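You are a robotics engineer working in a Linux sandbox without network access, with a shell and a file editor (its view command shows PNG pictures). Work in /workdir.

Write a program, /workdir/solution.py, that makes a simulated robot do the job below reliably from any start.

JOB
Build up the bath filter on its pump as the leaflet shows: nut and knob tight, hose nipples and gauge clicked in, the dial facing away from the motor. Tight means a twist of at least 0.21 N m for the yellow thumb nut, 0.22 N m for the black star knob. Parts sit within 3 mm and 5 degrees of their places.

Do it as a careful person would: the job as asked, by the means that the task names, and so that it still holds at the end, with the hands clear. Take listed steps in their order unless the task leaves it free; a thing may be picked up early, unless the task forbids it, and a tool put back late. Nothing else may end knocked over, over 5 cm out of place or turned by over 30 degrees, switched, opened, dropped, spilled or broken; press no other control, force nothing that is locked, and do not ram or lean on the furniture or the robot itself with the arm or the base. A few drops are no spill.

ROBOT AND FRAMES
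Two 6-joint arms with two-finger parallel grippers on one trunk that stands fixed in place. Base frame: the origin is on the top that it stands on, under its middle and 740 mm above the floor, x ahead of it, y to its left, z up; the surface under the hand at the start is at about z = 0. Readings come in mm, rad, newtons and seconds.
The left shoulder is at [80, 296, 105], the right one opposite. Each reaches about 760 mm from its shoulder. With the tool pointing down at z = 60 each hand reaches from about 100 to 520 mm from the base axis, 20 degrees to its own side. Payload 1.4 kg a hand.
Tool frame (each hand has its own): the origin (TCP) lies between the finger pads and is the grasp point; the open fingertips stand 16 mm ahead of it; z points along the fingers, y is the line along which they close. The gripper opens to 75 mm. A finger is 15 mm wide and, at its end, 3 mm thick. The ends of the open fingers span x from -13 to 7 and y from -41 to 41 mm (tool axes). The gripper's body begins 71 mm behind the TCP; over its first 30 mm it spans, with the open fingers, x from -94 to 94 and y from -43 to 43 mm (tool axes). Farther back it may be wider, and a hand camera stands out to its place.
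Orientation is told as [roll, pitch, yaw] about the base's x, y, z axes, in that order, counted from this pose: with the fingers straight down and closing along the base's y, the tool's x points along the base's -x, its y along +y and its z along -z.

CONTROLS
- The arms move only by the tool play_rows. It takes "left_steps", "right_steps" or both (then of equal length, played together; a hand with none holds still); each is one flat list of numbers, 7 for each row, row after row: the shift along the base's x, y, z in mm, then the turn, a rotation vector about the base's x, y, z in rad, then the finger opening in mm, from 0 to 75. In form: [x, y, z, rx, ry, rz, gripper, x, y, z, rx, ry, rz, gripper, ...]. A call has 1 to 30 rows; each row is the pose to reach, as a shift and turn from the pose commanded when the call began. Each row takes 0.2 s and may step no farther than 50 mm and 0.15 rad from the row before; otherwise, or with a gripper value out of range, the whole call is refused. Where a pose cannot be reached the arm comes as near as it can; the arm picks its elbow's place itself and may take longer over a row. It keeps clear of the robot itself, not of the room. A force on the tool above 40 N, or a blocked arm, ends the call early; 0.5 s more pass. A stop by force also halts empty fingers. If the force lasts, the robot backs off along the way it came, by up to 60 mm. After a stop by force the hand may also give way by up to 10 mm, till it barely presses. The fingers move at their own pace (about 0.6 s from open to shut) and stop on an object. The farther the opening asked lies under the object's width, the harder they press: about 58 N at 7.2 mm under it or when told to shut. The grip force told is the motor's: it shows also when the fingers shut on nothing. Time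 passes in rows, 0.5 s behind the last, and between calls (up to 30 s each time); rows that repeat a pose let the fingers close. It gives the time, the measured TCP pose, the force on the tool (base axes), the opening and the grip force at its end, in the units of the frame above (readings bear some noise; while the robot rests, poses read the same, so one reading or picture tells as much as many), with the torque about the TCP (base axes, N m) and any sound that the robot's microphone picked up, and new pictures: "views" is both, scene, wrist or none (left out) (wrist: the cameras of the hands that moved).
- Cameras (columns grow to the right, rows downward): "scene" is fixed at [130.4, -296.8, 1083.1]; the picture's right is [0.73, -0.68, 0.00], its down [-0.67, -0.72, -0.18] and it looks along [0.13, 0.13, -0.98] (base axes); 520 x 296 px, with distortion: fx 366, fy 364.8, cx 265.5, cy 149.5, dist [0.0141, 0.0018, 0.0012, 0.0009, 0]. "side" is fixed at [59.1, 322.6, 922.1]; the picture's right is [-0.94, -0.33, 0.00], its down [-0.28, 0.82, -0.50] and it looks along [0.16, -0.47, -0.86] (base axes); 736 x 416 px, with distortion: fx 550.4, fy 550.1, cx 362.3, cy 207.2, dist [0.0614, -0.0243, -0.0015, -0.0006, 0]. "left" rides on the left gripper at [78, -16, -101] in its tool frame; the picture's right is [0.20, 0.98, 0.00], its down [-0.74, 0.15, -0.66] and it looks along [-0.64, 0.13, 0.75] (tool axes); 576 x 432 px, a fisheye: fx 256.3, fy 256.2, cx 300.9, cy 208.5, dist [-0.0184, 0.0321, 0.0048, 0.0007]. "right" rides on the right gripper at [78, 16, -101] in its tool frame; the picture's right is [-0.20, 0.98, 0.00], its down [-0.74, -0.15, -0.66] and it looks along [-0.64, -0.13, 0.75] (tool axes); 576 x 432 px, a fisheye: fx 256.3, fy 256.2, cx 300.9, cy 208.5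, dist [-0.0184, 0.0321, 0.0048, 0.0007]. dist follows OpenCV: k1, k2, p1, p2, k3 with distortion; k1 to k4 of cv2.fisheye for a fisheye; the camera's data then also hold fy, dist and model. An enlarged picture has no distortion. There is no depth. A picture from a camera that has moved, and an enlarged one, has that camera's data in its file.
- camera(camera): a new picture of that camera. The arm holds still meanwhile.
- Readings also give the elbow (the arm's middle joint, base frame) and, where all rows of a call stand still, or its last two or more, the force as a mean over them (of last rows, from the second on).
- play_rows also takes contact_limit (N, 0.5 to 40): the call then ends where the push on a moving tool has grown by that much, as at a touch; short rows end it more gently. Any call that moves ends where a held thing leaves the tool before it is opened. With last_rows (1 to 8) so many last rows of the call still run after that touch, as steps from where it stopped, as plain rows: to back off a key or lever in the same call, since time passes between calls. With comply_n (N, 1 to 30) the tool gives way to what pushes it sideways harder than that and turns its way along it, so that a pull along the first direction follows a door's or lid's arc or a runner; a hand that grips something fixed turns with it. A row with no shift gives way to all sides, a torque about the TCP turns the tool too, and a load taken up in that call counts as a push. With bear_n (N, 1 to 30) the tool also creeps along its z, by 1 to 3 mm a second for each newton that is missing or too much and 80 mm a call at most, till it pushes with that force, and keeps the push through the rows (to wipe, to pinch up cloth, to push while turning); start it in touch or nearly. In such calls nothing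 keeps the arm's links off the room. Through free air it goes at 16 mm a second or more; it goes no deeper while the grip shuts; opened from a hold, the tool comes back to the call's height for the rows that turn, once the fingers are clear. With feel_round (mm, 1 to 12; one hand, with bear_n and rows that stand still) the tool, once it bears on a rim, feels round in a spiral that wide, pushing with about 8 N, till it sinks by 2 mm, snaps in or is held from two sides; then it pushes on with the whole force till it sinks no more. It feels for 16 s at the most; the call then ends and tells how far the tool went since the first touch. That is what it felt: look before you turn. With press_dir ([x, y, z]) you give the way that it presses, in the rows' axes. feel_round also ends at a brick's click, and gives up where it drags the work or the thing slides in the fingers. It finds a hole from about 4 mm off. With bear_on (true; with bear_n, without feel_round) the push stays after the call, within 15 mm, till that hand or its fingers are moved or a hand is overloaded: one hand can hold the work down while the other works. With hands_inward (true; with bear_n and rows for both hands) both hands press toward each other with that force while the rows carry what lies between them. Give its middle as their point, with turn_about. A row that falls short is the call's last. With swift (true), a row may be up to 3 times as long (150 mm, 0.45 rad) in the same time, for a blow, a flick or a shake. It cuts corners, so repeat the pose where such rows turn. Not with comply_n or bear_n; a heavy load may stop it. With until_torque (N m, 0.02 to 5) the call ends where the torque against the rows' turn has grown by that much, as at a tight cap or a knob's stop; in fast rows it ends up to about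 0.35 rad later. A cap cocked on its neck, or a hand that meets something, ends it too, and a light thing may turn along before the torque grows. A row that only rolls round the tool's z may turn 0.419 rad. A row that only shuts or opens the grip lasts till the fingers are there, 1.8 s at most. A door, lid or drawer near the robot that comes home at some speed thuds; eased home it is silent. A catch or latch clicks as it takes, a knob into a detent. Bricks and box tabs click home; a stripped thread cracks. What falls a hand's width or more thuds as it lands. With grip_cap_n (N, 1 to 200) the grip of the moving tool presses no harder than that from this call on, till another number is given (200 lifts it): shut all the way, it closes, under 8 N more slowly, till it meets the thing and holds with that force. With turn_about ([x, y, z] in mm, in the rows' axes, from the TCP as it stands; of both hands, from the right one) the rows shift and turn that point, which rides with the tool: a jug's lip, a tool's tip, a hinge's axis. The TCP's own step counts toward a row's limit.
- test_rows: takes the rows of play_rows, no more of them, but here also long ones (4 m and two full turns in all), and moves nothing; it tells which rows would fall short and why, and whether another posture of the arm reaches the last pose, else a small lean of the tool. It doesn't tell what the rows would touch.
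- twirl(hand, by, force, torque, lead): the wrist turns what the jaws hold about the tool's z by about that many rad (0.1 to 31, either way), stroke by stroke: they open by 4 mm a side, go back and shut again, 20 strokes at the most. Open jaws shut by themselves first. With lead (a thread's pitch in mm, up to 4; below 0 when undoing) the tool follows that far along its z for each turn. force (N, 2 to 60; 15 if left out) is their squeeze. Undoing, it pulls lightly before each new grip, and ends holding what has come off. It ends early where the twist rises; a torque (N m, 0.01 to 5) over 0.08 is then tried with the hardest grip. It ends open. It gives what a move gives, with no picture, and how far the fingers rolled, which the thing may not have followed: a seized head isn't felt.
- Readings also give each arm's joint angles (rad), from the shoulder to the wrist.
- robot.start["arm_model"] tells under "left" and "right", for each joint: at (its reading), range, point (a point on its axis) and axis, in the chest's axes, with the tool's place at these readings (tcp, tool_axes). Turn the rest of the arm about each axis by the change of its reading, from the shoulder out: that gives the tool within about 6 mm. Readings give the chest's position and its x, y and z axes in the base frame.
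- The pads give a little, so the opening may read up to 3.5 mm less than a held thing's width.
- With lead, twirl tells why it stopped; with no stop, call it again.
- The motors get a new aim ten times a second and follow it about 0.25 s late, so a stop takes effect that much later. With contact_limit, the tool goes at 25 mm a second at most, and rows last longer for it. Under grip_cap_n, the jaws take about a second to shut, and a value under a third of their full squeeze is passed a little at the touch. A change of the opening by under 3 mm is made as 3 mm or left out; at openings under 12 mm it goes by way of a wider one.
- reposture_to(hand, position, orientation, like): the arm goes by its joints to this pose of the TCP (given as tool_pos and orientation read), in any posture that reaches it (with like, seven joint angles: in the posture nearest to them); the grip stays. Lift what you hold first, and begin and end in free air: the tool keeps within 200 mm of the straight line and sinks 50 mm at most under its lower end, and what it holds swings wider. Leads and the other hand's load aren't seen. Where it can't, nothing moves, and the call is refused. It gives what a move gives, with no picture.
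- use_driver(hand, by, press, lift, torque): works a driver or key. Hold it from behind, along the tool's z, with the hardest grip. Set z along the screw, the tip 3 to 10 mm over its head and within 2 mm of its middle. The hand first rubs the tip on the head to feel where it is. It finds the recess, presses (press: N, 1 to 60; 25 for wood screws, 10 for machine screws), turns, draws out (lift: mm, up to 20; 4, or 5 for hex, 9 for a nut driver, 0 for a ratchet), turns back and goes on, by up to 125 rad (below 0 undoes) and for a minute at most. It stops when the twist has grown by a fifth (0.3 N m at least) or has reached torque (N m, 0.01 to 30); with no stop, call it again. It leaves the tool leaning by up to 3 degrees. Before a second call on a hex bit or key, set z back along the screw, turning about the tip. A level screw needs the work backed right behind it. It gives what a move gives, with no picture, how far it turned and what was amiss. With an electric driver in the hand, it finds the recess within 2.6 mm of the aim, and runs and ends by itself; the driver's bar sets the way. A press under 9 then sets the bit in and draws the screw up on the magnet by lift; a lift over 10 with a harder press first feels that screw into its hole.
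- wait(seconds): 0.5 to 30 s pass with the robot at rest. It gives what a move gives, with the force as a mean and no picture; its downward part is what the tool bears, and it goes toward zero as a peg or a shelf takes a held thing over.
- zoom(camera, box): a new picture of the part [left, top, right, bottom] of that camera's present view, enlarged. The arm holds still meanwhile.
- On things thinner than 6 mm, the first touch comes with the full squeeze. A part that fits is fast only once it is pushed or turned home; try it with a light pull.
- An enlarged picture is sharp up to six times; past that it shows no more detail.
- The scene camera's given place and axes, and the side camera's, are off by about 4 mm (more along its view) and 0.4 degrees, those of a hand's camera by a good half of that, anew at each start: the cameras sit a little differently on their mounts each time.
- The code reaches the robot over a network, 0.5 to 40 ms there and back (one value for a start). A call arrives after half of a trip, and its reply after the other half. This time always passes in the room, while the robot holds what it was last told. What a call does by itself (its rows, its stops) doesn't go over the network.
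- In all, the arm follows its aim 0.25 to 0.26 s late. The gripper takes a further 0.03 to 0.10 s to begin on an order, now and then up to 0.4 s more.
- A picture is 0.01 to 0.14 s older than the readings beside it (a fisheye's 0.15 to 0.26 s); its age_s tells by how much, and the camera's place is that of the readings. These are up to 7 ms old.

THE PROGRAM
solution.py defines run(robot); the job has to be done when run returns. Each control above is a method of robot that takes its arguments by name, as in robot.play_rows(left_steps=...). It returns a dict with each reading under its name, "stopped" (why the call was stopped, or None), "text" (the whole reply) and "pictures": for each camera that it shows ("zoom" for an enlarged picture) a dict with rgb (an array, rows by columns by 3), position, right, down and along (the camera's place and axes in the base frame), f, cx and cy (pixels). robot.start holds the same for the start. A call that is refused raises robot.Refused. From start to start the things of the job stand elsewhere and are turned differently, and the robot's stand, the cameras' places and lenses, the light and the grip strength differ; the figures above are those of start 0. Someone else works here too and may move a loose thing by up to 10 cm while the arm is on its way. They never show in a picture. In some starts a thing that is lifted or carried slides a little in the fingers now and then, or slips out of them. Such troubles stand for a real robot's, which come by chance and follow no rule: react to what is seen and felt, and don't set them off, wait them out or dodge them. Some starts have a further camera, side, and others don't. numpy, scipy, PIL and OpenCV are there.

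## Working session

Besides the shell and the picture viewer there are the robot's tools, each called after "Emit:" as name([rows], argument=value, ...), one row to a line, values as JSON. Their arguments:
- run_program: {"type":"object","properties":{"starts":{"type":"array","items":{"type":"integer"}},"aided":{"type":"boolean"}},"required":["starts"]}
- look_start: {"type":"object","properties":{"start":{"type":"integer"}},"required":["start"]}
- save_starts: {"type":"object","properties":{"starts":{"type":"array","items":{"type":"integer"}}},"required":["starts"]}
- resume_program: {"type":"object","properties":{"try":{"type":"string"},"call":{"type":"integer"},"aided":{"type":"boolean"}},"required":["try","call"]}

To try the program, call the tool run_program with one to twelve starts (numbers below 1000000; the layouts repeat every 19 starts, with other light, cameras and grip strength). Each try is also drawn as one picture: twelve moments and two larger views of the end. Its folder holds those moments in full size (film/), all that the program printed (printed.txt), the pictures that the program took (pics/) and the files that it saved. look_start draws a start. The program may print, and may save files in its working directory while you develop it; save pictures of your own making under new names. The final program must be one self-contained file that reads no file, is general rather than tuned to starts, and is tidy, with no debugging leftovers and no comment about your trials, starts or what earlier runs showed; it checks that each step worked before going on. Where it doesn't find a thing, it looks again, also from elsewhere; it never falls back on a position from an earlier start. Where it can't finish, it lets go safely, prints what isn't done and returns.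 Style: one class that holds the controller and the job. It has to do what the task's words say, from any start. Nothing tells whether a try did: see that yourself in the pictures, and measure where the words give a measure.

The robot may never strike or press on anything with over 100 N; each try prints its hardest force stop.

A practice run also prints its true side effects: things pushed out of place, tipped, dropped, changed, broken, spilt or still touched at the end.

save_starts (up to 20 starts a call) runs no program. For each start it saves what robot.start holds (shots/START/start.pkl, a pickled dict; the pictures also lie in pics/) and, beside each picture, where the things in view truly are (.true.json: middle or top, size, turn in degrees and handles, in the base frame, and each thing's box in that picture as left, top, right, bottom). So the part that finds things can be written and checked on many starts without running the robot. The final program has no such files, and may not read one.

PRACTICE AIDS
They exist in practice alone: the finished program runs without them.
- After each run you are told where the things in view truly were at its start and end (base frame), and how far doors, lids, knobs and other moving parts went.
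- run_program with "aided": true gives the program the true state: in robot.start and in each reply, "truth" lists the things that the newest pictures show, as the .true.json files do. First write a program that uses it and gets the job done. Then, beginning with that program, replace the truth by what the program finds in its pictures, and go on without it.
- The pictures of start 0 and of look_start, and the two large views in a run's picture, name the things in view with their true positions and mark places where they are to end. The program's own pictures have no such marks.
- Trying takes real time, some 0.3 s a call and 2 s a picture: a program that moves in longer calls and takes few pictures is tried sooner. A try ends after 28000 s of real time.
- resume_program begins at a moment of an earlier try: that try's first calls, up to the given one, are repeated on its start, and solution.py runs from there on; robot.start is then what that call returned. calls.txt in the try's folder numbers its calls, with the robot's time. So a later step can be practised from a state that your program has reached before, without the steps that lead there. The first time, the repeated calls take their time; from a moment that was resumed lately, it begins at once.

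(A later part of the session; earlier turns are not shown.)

Emit:
run_program(starts=[77,78,81,82,85,90,93,95,107,111,113,159])

```text
start 77: the program ran to its end; ended at 1073 s after 688 calls; force stops 0; side effects: none; picture: runs/037_start77/film.png
truly, at the start (base frame, mm): blue filter grid middle [439.0, 563.0, 4.0], turned -37.0 degrees; white filter disc middle [332.0, 427.0, 4.0], turned -105.0 degrees; blue filter grid middle [241.0, 237.0, 4.0], turned 12.0 degrees; black carbon disc middle [240.0, 331.0, 4.0], turned 163.0 degrees; blue filter grid middle [402.0, 294.0, 4.0], turned -72.0 degrees; steel press plate middle [242.0, 138.0, 4.0], turned -64.0 degrees; clear filter sleeve middle [440.0, 60.0, 40.0], turned 108.0 degrees; grey filter lid middle [489.0, -78.0, 7.0], turned -159.0 degrees; yellow thumb nut middle [399.0, -28.0, 7.0], turned -34.0 degrees; black star knob middle [109.0, 91.0, 15.0], turned 21.0 degrees; red hose nipple middle [238.0, 39.0, 9.0], turned -161.0 degrees; blue hose nipple middle [318.0, 25.0, 9.0], turned -140.0 degrees; pressure gauge middle [168.0, -201.0, 10.0], turned -9.0 degrees; green lens middle [378.0, -363.0, 23.0], turned -90.0 degrees; fittings holder middle [328.0, -205.0, 12.0], turned -90.0 degrees; lens board middle [333.0, -405.0, 11.0], turned -90.0 degrees
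truly, at the end (base frame, mm): blue filter grid middle [334.0, 150.0, 60.0], turned -108.0 degrees; white filter disc middle [333.0, 149.0, 68.0], turned -159.0 degrees; blue filter grid middle [333.0, 149.0, 92.0], turned -22.0 degrees; black carbon disc middle [332.0, 150.0, 84.0], turned 107.0 degrees; blue filter grid middle [334.0, 150.0, 76.0], turned -90.0 degrees; steel press plate middle [332.0, 149.0, 100.0], turned -65.0 degrees; clear filter sleeve middle [333.0, 150.0, 90.0], turned 99.0 degrees; grey filter lid middle [333.0, 150.0, 131.0], turned -138.0 degrees; yellow thumb nut middle [333.0, 150.0, 111.0], turned -102.0 degrees; black star knob middle [333.0, 150.0, 152.0], turned 22.0 degrees; red hose nipple middle [354.0, 210.0, 62.0], turned 101.0 degrees; blue hose nipple middle [312.0, 210.0, 62.0], turned 29.0 degrees; pressure gauge middle [333.0, 88.0, 68.0], turned -90.0 degrees; spectacle frame middle [297.0, -405.0, 24.0], turned -90.0 degrees; fittings holder middle [328.0, -205.0, 12.0], turned -90.0 degrees; green lens middle [378.0, -363.0, 23.0], turned -90.0 degrees

start 78: the program ran to its end; ended at 1178 s after 750 calls; force stops 0; side effects: none; picture: runs/037_start78/film.png
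truly, at the start (base frame, mm): blue filter grid middle [193.0, -185.0, 4.0], turned -25.0 degrees; white filter disc middle [371.0, 39.0, 4.0], turned 89.0 degrees; blue filter grid middle [152.0, -108.0, 4.0], turned -161.0 degrees; black carbon disc middle [386.0, -72.0, 4.0], turned 5.0 degrees; blue filter grid middle [169.0, 67.0, 4.0], turned -136.0 degrees; steel press plate middle [314.0, 108.0, 4.0], turned 85.0 degrees; clear filter sleeve middle [326.0, -392.0, 40.0], turned 167.0 degrees; grey filter lid middle [91.0, -437.0, 7.0], turned -90.0 degrees; yellow thumb nut middle [149.0, -327.0, 7.0], turned 84.0 degrees; black star knob middle [193.0, -410.0, 15.0], turned 29.0 degrees; red hose nipple middle [49.0, -515.0, 9.0], turned -162.0 degrees; blue hose nipple middle [467.0, -500.0, 9.0], turned 34.0 degrees; pressure gauge middle [240.0, -628.0, 10.0], turned -176.0 degrees; filter leaflet middle [582.0, -180.0, 133.0], turned -89.0 degrees; fittings holder middle [278.0, -555.0, 12.0], turned -90.0 degrees; green lens middle [328.0, -713.0, 23.0], turned -90.0 degrees
truly, at the end (base frame, mm): blue filter grid middle [283.0, -201.0, 92.0], turned -9.0 degrees; white filter disc middle [283.0, -200.0, 68.0], turned 78.0 degrees; blue filter grid middle [283.0, -200.0, 76.0], turned 174.0 degrees; black carbon disc middle [283.0, -201.0, 84.0], turned 19.0 degrees; blue filter grid middle [283.0, -200.0, 60.0], turned 167.0 degrees; steel press plate middle [283.0, -199.0, 100.0], turned 66.0 degrees; clear filter sleeve middle [283.0, -200.0, 90.0], turned -164.0 degrees; grey filter lid middle [283.0, -200.0, 131.0], turned -26.0 degrees; yellow thumb nut middle [283.0, -200.0, 111.0], turned 50.0 degrees; black star knob middle [283.0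, -200.0, 152.0], turned 103.0 degrees; red hose nipple middle [304.0, -140.0, 62.0], turned 79.0 degrees; blue hose nipple middle [262.0, -140.0, 62.0], turned 137.0 degrees; pressure gauge middle [283.0, -262.0, 68.0], turned -90.0 degrees; fittings holder middle [278.0, -555.0, 12.0], turned -90.0 degrees; filter leaflet middle [582.0, -180.0, 133.0], turned -89.0 degrees
Trying the white disc again: the disc is not where it was
Trying the lid again: the lid is not where it was

start 81: the program ran to its end; ended at 1108 s after 702 calls; force stops 0; side effects: none; picture: runs/037_start81/film.png
truly, at the start (base frame, mm): blue filter grid middle [140.0, 56.0, 4.0], turned -30.0 degrees; white filter disc middle [125.0, 184.0, 4.0], turned -10.0 degrees; blue filter grid middle [185.0, -99.0, 4.0], turned -16.0 degrees; black carbon disc middle [252.0, 101.0, 4.0], turned 58.0 degrees; blue filter grid middle [402.0, -77.0, 4.0], turned -94.0 degrees; steel press plate middle [296.0, 16.0, 4.0], turned 82.0 degrees; clear filter sleeve middle [305.0, -444.0, 40.0], turned 61.0 degrees; grey filter lid middle [192.0, -312.0, 7.0], turned 21.0 degrees; yellow thumb nut middle [386.0, -326.0, 7.0], turned 26.0 degrees; black star knob middle [174.0, -204.0, 15.0], turned -95.0 degrees; red hose nipple middle [117.0, -406.0, 9.0], turned 156.0 degrees; blue hose nipple middle [257.0, -380.0, 9.0], turned -116.0 degrees; pressure gauge middle [106.0, -537.0, 10.0], turned 122.0 degrees; filter leaflet middle [570.0, -192.0, 133.0], turned -87.0 degrees; fittings holder middle [278.0, -555.0, 12.0], turned -90.0 degrees; green lens middle [328.0, -713.0, 23.0], turned -90.0 degrees
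truly, at the end (base frame, mm): blue filter grid middle [283.0, -201.0, 60.0], turned -105.0 degrees; white filter disc middle [283.0, -201.0, 68.0], turned -127.0 degrees; blue filter grid middle [282.0, -200.0, 76.0], turned -38.0 degrees; black carbon disc middle [282.0, -200.0, 84.0], turned 13.0 degrees; blue filter grid middle [283.0, -201.0, 92.0], turned -72.0 degrees; steel press plate middle [283.0, -200.0, 100.0], turned 65.0 degrees; clear filter sleeve middle [283.0, -200.0, 90.0], turned 100.0 degrees; grey filter lid middle [283.0, -199.0, 131.0], turned 93.0 degrees; yellow thumb nut middle [283.0, -200.0, 111.0], turned -8.0 degrees; black star knob middle [283.0, -200.0, 152.0], turned -78.0 degrees; red hose nipple middle [304.0, -140.0, 62.0], turned 39.0 degrees; blue hose nipple middle [262.0, -140.0, 62.0], turned 7.0 degrees; pressure gauge middle [283.0, -262.0, 68.0], turned -91.0 degrees; fittings holder middle [278.0, -555.0, 12.0], turned -90.0 degrees; filter leaflet middle [570.0, -192.0, 133.0], turned -87.0 degrees
Trying the blue nipple again: the nipple is not where it was

start 82: the program ran to its end; ended at 1161 s after 744 calls; force stops 0; side effects: none; picture: runs/037_start82/film.png
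truly, at the start (base frame, mm): blue filter grid middle [373.0, 142.0, 4.0], turned -111.0 degrees; white filter disc middle [205.0, 157.0, 4.0], turned 179.0 degrees; blue filter grid middle [290.0, 88.0, 4.0], turned 126.0 degrees; black carbon disc middle [331.0, -44.0, 4.0], turned -154.0 degrees; blue filter grid middle [252.0, -175.0, 4.0], turned -42.0 degrees; steel press plate middle [171.0, 19.0, 4.0], turned 152.0 degrees; clear filter sleeve middle [440.0, -103.0, 40.0], turned -147.0 degrees; grey filter lid middle [163.0, -344.0, 7.0], turned 162.0 degrees; yellow thumb nut middle [474.0, -266.0, 7.0], turned 169.0 degrees; black star knob middle [312.0, -369.0, 15.0], turned -77.0 degrees; red hose nipple middle [362.0, -412.0, 9.0], turned -161.0 degrees; blue hose nipple middle [206.0, -246.0, 9.0], turned -9.0 degrees; pressure gauge middle [233.0, -617.0, 10.0], turned 83.0 degrees; filter leaflet middle [630.0, -227.0, 133.0], turned -91.0 degrees; fittings holder middle [328.0, -555.0, 12.0], turned -90.0 degrees; green lens middle [378.0, -713.0, 23.0], turned -90.0 degrees
truly, at the end (base frame, mm): blue filter grid middle [333.0, -200.0, 76.0], turned -146.0 degrees; white filter disc middle [333.0, -199.0, 68.0], turned 132.0 degrees; blue filter grid middle [334.0, -199.0, 60.0], turned 83.0 degrees; black carbon disc middle [334.0, -200.0, 84.0], turned 168.0 degrees; blue filter grid middle [334.0, -199.0, 92.0], turned -45.0 degrees; steel press plate middle [333.0, -201.0, 100.0], turned 109.0 degrees; clear filter sleeve middle [333.0, -200.0, 90.0], turned -147.0 degrees; grey filter lid middle [333.0, -200.0, 131.0], turned -158.0 degrees; yellow thumb nut middle [333.0, -200.0, 111.0], turned 101.0 degrees; black star knob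 middle [333.0, -200.0, 152.0], turned -69.0 degrees; red hose nipple middle [354.0, -140.0, 62.0], turned 63.0 degrees; blue hose nipple middle [312.0, -140.0, 62.0], turned 62.0 degrees; pressure gauge middle [333.0, -262.0, 68.0], turned -90.0 degrees; fittings holder middle [328.0, -555.0, 12.0], turned -90.0 degrees; filter leaflet middle [630.0, -227.0, 133.0], turned -91.0 degrees

start 85: the program ran to its end; ended at 1115 s after 717 calls; force stops 0; side effects: none; picture: runs/037_start85/film.png
truly, at the start (base frame, mm): blue filter grid middle [172.0, 104.0, 4.0], turned 178.0 degrees; white filter disc middle [229.0, -40.0, 4.0], turned 97.0 degrees; blue filter grid middle [258.0, -157.0, 4.0], turned -98.0 degrees; black carbon disc middle [284.0, 58.0, 4.0], turned 176.0 degrees; blue filter grid middle [491.0, 45.0, 4.0], turned 35.0 degrees; steel press plate middle [156.0, -148.0, 4.0], turned 0.0 degrees; clear filter sleeve middle [416.0, -282.0, 40.0], turned 85.0 degrees; grey filter lid middle [282.0, -363.0, 7.0], turned -85.0 degrees; yellow thumb nut middle [476.0, -148.0, 7.0], turned -67.0 degrees; black star knob middle [198.0, -356.0, 15.0], turned 110.0 degrees; red hose nipple middle [370.0, -427.0, 9.0], turned 87.0 degrees; blue hose nipple middle [86.0, -536.0, 9.0], turned -180.0 degrees; pressure gauge middle [235.0, -482.0, 10.0], turned -94.0 degrees; filter leaflet middle [616.0, -252.0, 133.0], turned -91.0 degrees; fittings holder middle [328.0, -555.0, 12.0], turned -90.0 degrees; green lens middle [378.0, -713.0, 23.0], turned -90.0 degrees
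truly, at the end (base frame, mm): blue filter grid middle [333.0, -199.0, 76.0], turned 135.0 degrees; white filter disc middle [333.0, -200.0, 68.0], turned 59.0 degrees; blue filter grid middle [332.0, -200.0, 92.0], turned -66.0 degrees; black carbon disc middle [333.0, -200.0, 84.0], turned 143.0 degrees; blue filter grid middle [332.0, -200.0, 60.0], turned 11.0 degrees; steel press plate middle [333.0, -201.0, 100.0], turned -1.0 degrees; clear filter sleeve middle [333.0, -200.0, 90.0], turned 106.0 degrees; grey filter lid middle [333.0, -200.0, 131.0], turned -54.0 degrees; yellow thumb nut middle [333.0, -200.0, 111.0], turned -160.0 degrees; black star knob middle [333.0, -200.0, 152.0], turned 172.0 degrees; red hose nipple middle [354.0, -140.0, 62.0], turned 50.0 degrees; blue hose nipple middle [312.0, -140.0, 62.0], turned 150.0 degrees; pressure gauge middle [333.0, -262.0, 68.0], turned -90.0 degrees; fittings holder middle [328.0, -555.0, 12.0], turned -90.0 degrees; filter leaflet middle [616.0, -252.0, 133.0], turned -91.0 degrees

start 90: the program ran to its end; ended at 1213 s after 772 calls; force stops 0; side effects: none; picture: runs/037_start90/film.png
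truly, at the start (base frame, mm): blue filter grid middle [134.0, 142.0, 4.0], turned -180.0 degrees; white filter disc middle [382.0, 89.0, 4.0], turned -81.0 degrees; blue filter grid middle [231.0, 44.0, 4.0], turned 98.0 degrees; black carbon disc middle [479.0, 172.0, 4.0], turned 64.0 degrees; blue filter grid middle [307.0, 109.0, 4.0], turned 158.0 degrees; steel press plate middle [209.0, -93.0, 4.0], turned -72.0 degrees; clear filter sleeve middle [197.0, -240.0, 40.0], turned -174.0 degrees; grey filter lid middle [353.0, -314.0, 7.0], turned 43.0 degrees; yellow thumb nut middle [174.0, -169.0, 7.0], turned -84.0 degrees; black star knob middle [296.0, -423.0, 15.0], turned 114.0 degrees; red hose nipple middle [126.0, -375.0, 9.0], turned 144.0 degrees; blue hose nipple middle [137.0, -441.0, 9.0], turned 70.0 degrees; pressure gauge middle [418.0, -475.0, 10.0], turned -120.0 degrees; filter leaflet middle [543.0, -189.0, 133.0], turned -90.0 degrees; fittings holder middle [278.0, -555.0, 12.0], turned -90.0 degrees; green lens middle [328.0, -713.0, 23.0], turned -90.0 degrees
truly, at the end (base frame, mm): blue filter grid middle [283.0, -199.0, 92.0], turned 84.0 degrees; white filter disc middle [283.0, -200.0, 68.0], turned -125.0 degrees; blue filter grid middle [283.0, -200.0, 76.0], turned 39.0 degrees; black carbon disc middle [284.0, -201.0, 84.0], turned 31.0 degrees; blue filter grid middle [283.0, -200.0, 60.0], turned 108.0 degrees; steel press plate middle [284.0, -200.0, 100.0], turned -33.0 degrees; clear filter sleeve middle [283.0, -200.0, 90.0], turned -154.0 degrees; grey filter lid middle [283.0, -200.0, 131.0], turned 82.0 degrees; yellow thumb nut middle [283.0, -200.0, 111.0], turned -71.0 degrees; black star knob middle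 [283.0, -200.0, 152.0], turned 141.0 degrees; red hose nipple middle [304.0, -140.0, 62.0], turned 38.0 degrees; blue hose nipple middle [262.0, -140.0, 62.0], turned 140.0 degrees; pressure gauge middle [283.0, -262.0, 68.0], turned -91.0 degrees; fittings holder middle [278.0, -555.0, 12.0], turned -90.0 degrees; filter leaflet middle [543.0, -189.0, 133.0], turned -90.0 degrees
Trying the gauge again: the gauge is not where it was

start 93: the program ran to its end; ended at 1207 s after 818 calls; force stops 0; side effects: none; picture: runs/037_start93/film.png
truly, at the start (base frame, mm): blue filter grid middle [281.0, 50.0, 4.0], turned 116.0 degrees; white filter disc middle [354.0, -116.0, 4.0], turned 67.0 degrees; blue filter grid middle [198.0, 197.0, 4.0], turned -86.0 degrees; black carbon disc middle [115.0, -93.0, 4.0], turned 151.0 degrees; blue filter grid middle [367.0, 127.0, 4.0], turned 177.0 degrees; steel press plate middle [306.0, -25.0, 4.0], turned 88.0 degrees; clear filter sleeve middle [357.0, -284.0, 40.0], turned -13.0 degrees; grey filter lid middle [262.0, -420.0, 7.0], turned -158.0 degrees; yellow thumb nut middle [62.0, -451.0, 7.0], turned -78.0 degrees; black star knob middle [477.0, -506.0, 15.0], turned 65.0 degrees; red hose nipple middle [167.0, -484.0, 9.0], turned -90.0 degrees; blue hose nipple middle [184.0, -386.0, 9.0], turned 163.0 degrees; pressure gauge middle [421.0, -594.0, 10.0], turned 96.0 degrees; fittings holder middle [278.0, -555.0, 12.0], turned -90.0 degrees; spectacle frame middle [247.0, -755.0, 24.0], turned -90.0 degrees; green lens middle [328.0, -713.0, 23.0], turned -90.0 degrees
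truly, at the end (base frame, mm): blue filter grid middle [283.0, -200.0, 60.0], turned 69.0 degrees; white filter disc middle [283.0, -200.0, 68.0], turned 56.0 degrees; blue filter grid middle [283.0, -200.0, 92.0], turned -148.0 degrees; black carbon disc middle [282.0, -200.0, 84.0], turned 119.0 degrees; blue filter grid middle [282.0, -200.0, 76.0], turned 146.0 degrees; steel press plate middle [284.0, -200.0, 100.0], turned 67.0 degrees; clear filter sleeve middle [283.0, -200.0, 90.0], turned 17.0 degrees; grey filter lid middle [283.0, -200.0, 131.0], turned -119.0 degrees; yellow thumb nut middle [283.0, -200.0, 111.0], turned 12.0 degrees; black star knob middle [283.0, -200.0, 152.0], turned 92.0 degrees; red hose nipple middle [304.0, -140.0, 62.0], turned 62.0 degrees; blue hose nipple middle [262.0, -140.0, 62.0], turned 137.0 degrees; pressure gauge middle [283.0, -262.0, 68.0], turned -90.0 degrees; fittings holder middle [278.0, -555.0, 12.0], turned -90.0 degrees; filter leaflet middle [570.0, -107.0, 133.0], turned -87.0 degrees
Trying the first blue grid again: the disc is not where it was

start 95: the program ran to its end; ended at 1342 s after 887 calls; force stops 0; side effects: none; picture: runs/037_start95/film.png
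truly, at the start (base frame, mm): blue filter grid middle [235.0, 155.0, 4.0], turned -136.0 degrees; white filter disc middle [275.0, 73.0, 4.0], turned 167.0 degrees; blue filter grid middle [213.0, -229.0, 4.0], turned -59.0 degrees; black carbon disc middle [104.0, -37.0, 4.0], turned -87.0 degrees; blue filter grid middle [120.0, -129.0, 4.0], turned 117.0 degrees; steel press plate middle [119.0, 62.0, 4.0], turned 55.0 degrees; clear filter sleeve middle [332.0, -204.0, 40.0], turned 79.0 degrees; grey filter lid middle [698.0, -182.0, 7.0], turned -46.0 degrees; yellow thumb nut middle [362.0, -64.0, 7.0], turned -63.0 degrees; black star knob middle [421.0, -169.0, 15.0], turned 26.0 degrees; red hose nipple middle [460.0, -231.0, 9.0], turned 123.0 degrees; blue hose nipple middle [378.0, -275.0, 9.0], turned -44.0 degrees; pressure gauge middle [402.0, -340.0, 10.0], turned 56.0 degrees; fittings holder middle [518.0, -337.0, 12.0], turned -45.0 degrees; filter leaflet middle [526.0, 59.0, 133.0], turned -49.0 degrees; green lens middle [665.0, -414.0, 23.0], turned -45.0 degrees
truly, at the end (base frame, mm): blue filter grid middle [271.0, -84.0, 60.0], turned -142.0 degrees; white filter disc middle [272.0, -83.0, 68.0], turned 159.0 degrees; blue filter grid middle [271.0, -82.0, 92.0], turned 4.0 degrees; black carbon disc middle [271.0, -84.0, 84.0], turned 158.0 degrees; blue filter grid middle [270.0, -83.0, 76.0], turned 164.0 degrees; steel press plate middle [271.0, -82.0, 100.0], turned 56.0 degrees; clear filter sleeve middle [271.0, -83.0, 90.0], turned 153.0 degrees; grey filter lid middle [271.0, -83.0, 131.0], turned -31.0 degrees; yellow thumb nut middle [271.0, -83.0, 111.0], turned 52.0 degrees; black star knob middle [271.0, -83.0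, 152.0], turned 26.0 degrees; red hose nipple middle [243.0, -25.0, 62.0], turned 43.0 degrees; blue hose nipple middle [214.0, -55.0, 62.0], turned 67.0 degrees; pressure gauge middle [315.0, -127.0, 68.0], turned -45.0 degrees; fittings holder middle [518.0, -337.0, 12.0], turned -45.0 degrees; filter leaflet middle [526.0, 59.0, 133.0], turned -49.0 degrees
Trying the first blue grid again: the disc is not where it was
Trying the gauge again: the gauge does not go onto its place

start 107: the program ran to its end; ended at 1231 s after 782 calls; force stops 0; side effects: none; picture: runs/037_start107/film.png
truly, at the start (base frame, mm): blue filter grid middle [317.0, 189.0, 4.0], turned 49.0 degrees; white filter disc middle [234.0, 88.0, 4.0], turned 102.0 degrees; blue filter grid middle [91.0, -128.0, 4.0], turned 2.0 degrees; black carbon disc middle [365.0, 1.0, 4.0], turned 90.0 degrees; blue filter grid middle [193.0, -38.0, 4.0], turned 47.0 degrees; steel press plate middle [189.0, -165.0, 4.0], turned -141.0 degrees; clear filter sleeve middle [422.0, -277.0, 40.0], turned 170.0 degrees; grey filter lid middle [340.0, -349.0, 7.0], turned 2.0 degrees; yellow thumb nut middle [100.0, -484.0, 7.0], turned 107.0 degrees; black star knob middle [162.0, -394.0, 15.0], turned -65.0 degrees; red hose nipple middle [416.0, -401.0, 9.0], turned 67.0 degrees; blue hose nipple middle [214.0, -252.0, 9.0], turned 175.0 degrees; pressure gauge middle [527.0, -516.0, 10.0], turned -72.0 degrees; filter leaflet middle [575.0, -175.0, 133.0], turned -88.0 degrees; fittings holder middle [278.0, -555.0, 12.0], turned -90.0 degrees; green lens middle [328.0, -713.0, 23.0], turned -90.0 degrees
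truly, at the end (base frame, mm): blue filter grid middle [283.0, -200.0, 60.0], turned 5.0 degrees; white filter disc middle [283.0, -200.0, 68.0], turned 54.0 degrees; blue filter grid middle [283.0, -200.0, 92.0], turned -21.0 degrees; black carbon disc middle [283.0, -200.0, 84.0], turned 99.0 degrees; blue filter grid middle [283.0, -199.0, 76.0], turned 5.0 degrees; steel press plate middle [283.0, -201.0, 100.0], turned -126.0 degrees; clear filter sleeve middle [283.0, -200.0, 90.0], turned -180.0 degrees; grey filter lid middle [283.0, -200.0, 131.0], turned 3.0 degrees; yellow thumb nut middle [283.0, -200.0, 111.0], turned -177.0 degrees; black star knob middle [283.0, -200.0, 152.0], turned -108.0 degrees; red hose nipple middle [304.0, -140.0, 62.0], turned 115.0 degrees; blue hose nipple middle [262.0, -140.0, 62.0], turned 32.0 degrees; pressure gauge middle [283.0, -262.0, 68.0], turned -90.0 degrees; fittings holder middle [278.0, -555.0, 12.0], turned -90.0 degrees; filter leaflet middle [575.0, -175.0, 133.0], turned -88.0 degrees
Trying the steel plate again: the disc is not held
Trying the red nipple again: the nipple is not where it was

start 111: the program ran to its end; ended at 1299 s after 830 calls; force stops 0; side effects: none; picture: runs/037_start111/film.png
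truly, at the start (base frame, mm): blue filter grid middle [215.0, 567.0, 4.0], turned 163.0 degrees; white filter disc middle [355.0, 393.0, 4.0], turned -85.0 degrees; blue filter grid middle [323.0, 470.0, 4.0], turned -26.0 degrees; black carbon disc middle [218.0, 278.0, 4.0], turned -144.0 degrees; blue filter grid middle [348.0, 223.0, 4.0], turned 118.0 degrees; steel press plate middle [-33.0, 350.0, 4.0], turned -148.0 degrees; clear filter sleeve middle [105.0, 161.0, 40.0], turned 81.0 degrees; grey filter lid middle [252.0, -85.0, 7.0], turned -58.0 degrees; yellow thumb nut middle [22.0, 166.0, 7.0], turned 103.0 degrees; black star knob middle [78.0, -41.0, 15.0], turned -14.0 degrees; red hose nipple middle [146.0, 49.0, 9.0], turned -88.0 degrees; blue hose nipple middle [322.0, 26.0, 9.0], turned -17.0 degrees; pressure gauge middle [359.0, -157.0, 10.0], turned -109.0 degrees; filter leaflet middle [513.0, 187.0, 133.0], turned -88.0 degrees; green lens middle [278.0, -363.0, 23.0], turned -90.0 degrees; green lens middle [278.0, -447.0, 23.0], turned -90.0 degrees
truly, at the end (base frame, mm): blue filter grid middle [232.0, 150.0, 60.0], turned 83.0 degrees; white filter disc middle [234.0, 150.0, 68.0], turned -133.0 degrees; blue filter grid middle [234.0, 150.0, 76.0], turned -83.0 degrees; black carbon disc middle [233.0, 149.0, 84.0], turned -104.0 degrees; blue filter grid middle [233.0, 150.0, 92.0], turned 161.0 degrees; steel press plate middle [233.0, 150.0, 100.0], turned 87.0 degrees; clear filter sleeve middle [233.0, 150.0, 90.0], turned 21.0 degrees; grey filter lid middle [233.0, 150.0, 131.0], turned -8.0 degrees; yellow thumb nut middle [233.0, 150.0, 111.0], turned 168.0 degrees; black star knob middle [233.0, 150.0, 152.0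], turned -109.0 degrees; red hose nipple middle [254.0, 210.0, 62.0], turned -19.0 degrees; blue hose nipple middle [212.0, 210.0, 62.0], turned 123.0 degrees; pressure gauge middle [233.0, 88.0, 68.0], turned -90.0 degrees; green lens middle [278.0, -363.0, 23.0], turned -90.0 degrees; spectacle frame middle [197.0, -405.0, 24.0], turned -90.0 degrees; fittings holder middle [228.0, -205.0, 12.0], turned -90.0 degrees
Trying the red nipple again: the nipple is not where it was

start 113: the program ran to its end; ended at 1202 s after 763 calls; force stops 0; side effects: none; picture: runs/037_start113/film.png
truly, at the start (base frame, mm): blue filter grid middle [317.0, 501.0, 4.0], turned -136.0 degrees; white filter disc middle [228.0, 454.0, 4.0], turned 30.0 degrees; blue filter grid middle [398.0, 255.0, 4.0], turned 52.0 degrees; black carbon disc middle [272.0, 356.0, 4.0], turned 167.0 degrees; blue filter grid middle [71.0, 524.0, 4.0], turned 105.0 degrees; steel press plate middle [262.0, 654.0, 4.0], turned -105.0 degrees; clear filter sleeve middle [136.0, 98.0, 40.0], turned -15.0 degrees; grey filter lid middle [505.0, -117.0, 7.0], turned 129.0 degrees; yellow thumb nut middle [126.0, 186.0, 7.0], turned 177.0 degrees; black star knob middle [78.0, -137.0, 15.0], turned -179.0 degrees; red hose nipple middle [125.0, -202.0, 9.0], turned -86.0 degrees; blue hose nipple middle [25.0, 89.0, 9.0], turned -162.0 degrees; pressure gauge middle [274.0, 52.0, 10.0], turned 22.0 degrees; green lens middle [328.0, -313.0, 23.0], turned -90.0 degrees; green lens middle [328.0, -397.0, 23.0], turned -90.0 degrees; lens board middle [283.0, -355.0, 11.0], turned -90.0 degrees
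truly, at the end (base frame, mm): blue filter grid middle [284.0, 200.0, 60.0], turned 166.0 degrees; white filter disc middle [282.0, 200.0, 68.0], turned -49.0 degrees; blue filter grid middle [283.0, 200.0, 92.0], turned 130.0 degrees; black carbon disc middle [283.0, 201.0, 84.0], turned 161.0 degrees; blue filter grid middle [282.0, 200.0, 76.0], turned -19.0 degrees; steel press plate middle [282.0, 200.0, 100.0], turned 161.0 degrees; clear filter sleeve middle [283.0, 200.0, 90.0], turned 13.0 degrees; grey filter lid middle [283.0, 200.0, 131.0], turned 163.0 degrees; yellow thumb nut middle [283.0, 200.0, 111.0], turned 102.0 degrees; black star knob middle [283.0, 200.0, 152.0], turned -89.0 degrees; red hose nipple middle [304.0, 260.0, 62.0], turned 114.0 degrees; blue hose nipple middle [262.0, 260.0, 62.0], turned 105.0 degrees; pressure gauge middle [283.0, 138.0, 68.0], turned -89.0 degrees; spectacle frame middle [247.0, -355.0, 24.0], turned -90.0 degrees; green lens middle [328.0, -313.0, 23.0], turned -90.0 degrees; lens board middle [283.0, -355.0, 11.0], turned -90.0 degrees

start 159: the program ran to its end; ended at 1280 s after 738 calls; force stops 0; side effects: none; picture: runs/037_start159/film.png
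truly, at the start (base frame, mm): blue filter grid middle [207.0, -108.0, 4.0], turned -51.0 degrees; white filter disc middle [-101.0, 144.0, 4.0], turned -6.0 degrees; blue filter grid middle [261.0, 143.0, 4.0], turned 122.0 degrees; black carbon disc middle [133.0, 138.0, 4.0], turned -75.0 degrees; blue filter grid middle [117.0, -78.0, 4.0], turned 72.0 degrees; steel press plate middle [27.0, 105.0, 4.0], turned -58.0 degrees; clear filter sleeve middle [383.0, -50.0, 40.0], turned -133.0 degrees; grey filter lid middle [626.0, -117.0, 7.0], turned 152.0 degrees; yellow thumb nut middle [223.0, -30.0, 7.0], turned 99.0 degrees; black star knob middle [395.0, 127.0, 15.0], turned 12.0 degrees; red hose nipple middle [474.0, 151.0, 9.0], turned 46.0 degrees; blue hose nipple middle [558.0, 117.0, 9.0], turned -145.0 degrees; pressure gauge middle [768.0, 232.0, 10.0], turned -152.0 degrees; filter leaflet middle [423.0, 340.0, 133.0], turned -4.0 degrees; fittings holder middle [705.0, 28.0, 12.0], turned 0.0 degrees
truly, at the end (base frame, mm): blue filter grid middle [350.0, 32.0, 60.0], turned -23.0 degrees; white filter disc middle [349.0, 33.0, 68.0], turned 77.0 degrees; blue filter grid middle [350.0, 33.0, 76.0], turned 126.0 degrees; black carbon disc middle [350.0, 33.0, 84.0], turned -143.0 degrees; blue filter grid middle [350.0, 34.0, 92.0], turned 68.0 degrees; steel press plate middle [349.0, 33.0, 100.0], turned -156.0 degrees; clear filter sleeve middle [350.0, 33.0, 90.0], turned -141.0 degrees; grey filter lid middle [350.0, 33.0, 131.0], turned -176.0 degrees; yellow thumb nut middle [350.0, 33.0, 111.0], turned 35.0 degrees; black star knob middle [350.0, 33.0, 152.0], turned -59.0 degrees; red hose nipple middle [290.0, 54.0, 62.0],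 turned 117.0 degrees; blue hose nipple middle [290.0, 12.0, 62.0], turned -170.0 degrees; pressure gauge middle [412.0, 33.0, 68.0], turned 0.0 degrees; filter leaflet middle [423.0, 340.0, 133.0], turned -4.0 degrees
```

View /workdir/runs/037_start95/film.png

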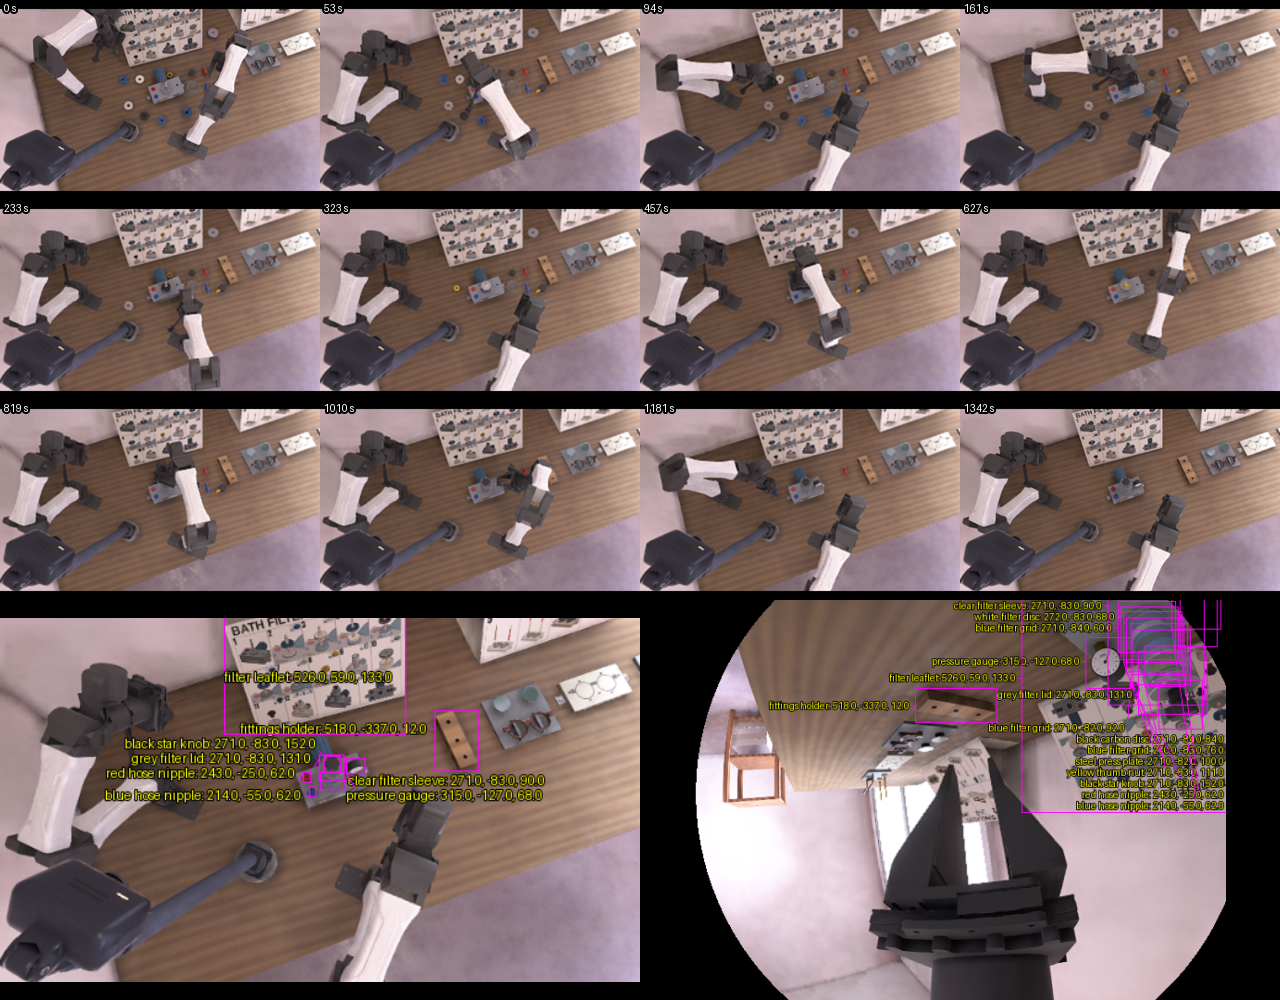

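```bash
cd /workdir; cmp solution.py runs/037_start95/solution.py && cmp solution.py runs/033_start92/solution.py && echo "file = tested file"; python3 -m py_compile solution.py && echo compiles; head -20 solution.py; grep -n "^import\|^from\|^class \|open(\|pickle\|truth\|imwrite\|/workdir" solution.py; grep -n -i "#.*\(trial\|start [0-9]\|layout\|runs\b\|debug\|todo\)" solution.py; cat runs/033_*/printed.txt runs/037_*/printed.txt | sed 's/Trying the [a-z ]* again: //' | sed 's/the [a-z]* is not where/X is not where/' | cut -c1-110 | sort | uniq -c
```

```text
file = tested file
compiles
"""Builds up the bath filter on its pump, as the leaflet shows.

Lengths are in mm and angles in rad. A pose is a 4 x 4 matrix in the base frame.
"""
from types import SimpleNamespace

import cv2
import numpy as np
from scipy import ndimage
from scipy.sparse.csgraph import dijkstra
from scipy.spatial.transform import Rotation

DEG = np.pi / 180
UP = np.array([0.0, 0.0, 1.0])
HANDS = ("left", "right")
PLAN_STEP = 1.5


# Poses

5:from types import SimpleNamespace
7:import cv2
8:import numpy as np
9:from scipy import ndimage
10:from scipy.sparse.csgraph import dijkstra
11:from scipy.spatial.transform import Rotation
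992:class Builder:
     14 X is not where it was
      1 the disc is not held
      1 the gauge does not go onto its place
      1 the left arm was held up: stopped in row 18 (left hand): the held thing left the tool; the commanded pose is n
      1 the left arm was held up: stopped in row 23 (left hand): the force on the tool passed its limit at 55 N (the r
      2 there is no clear way for the left arm
```

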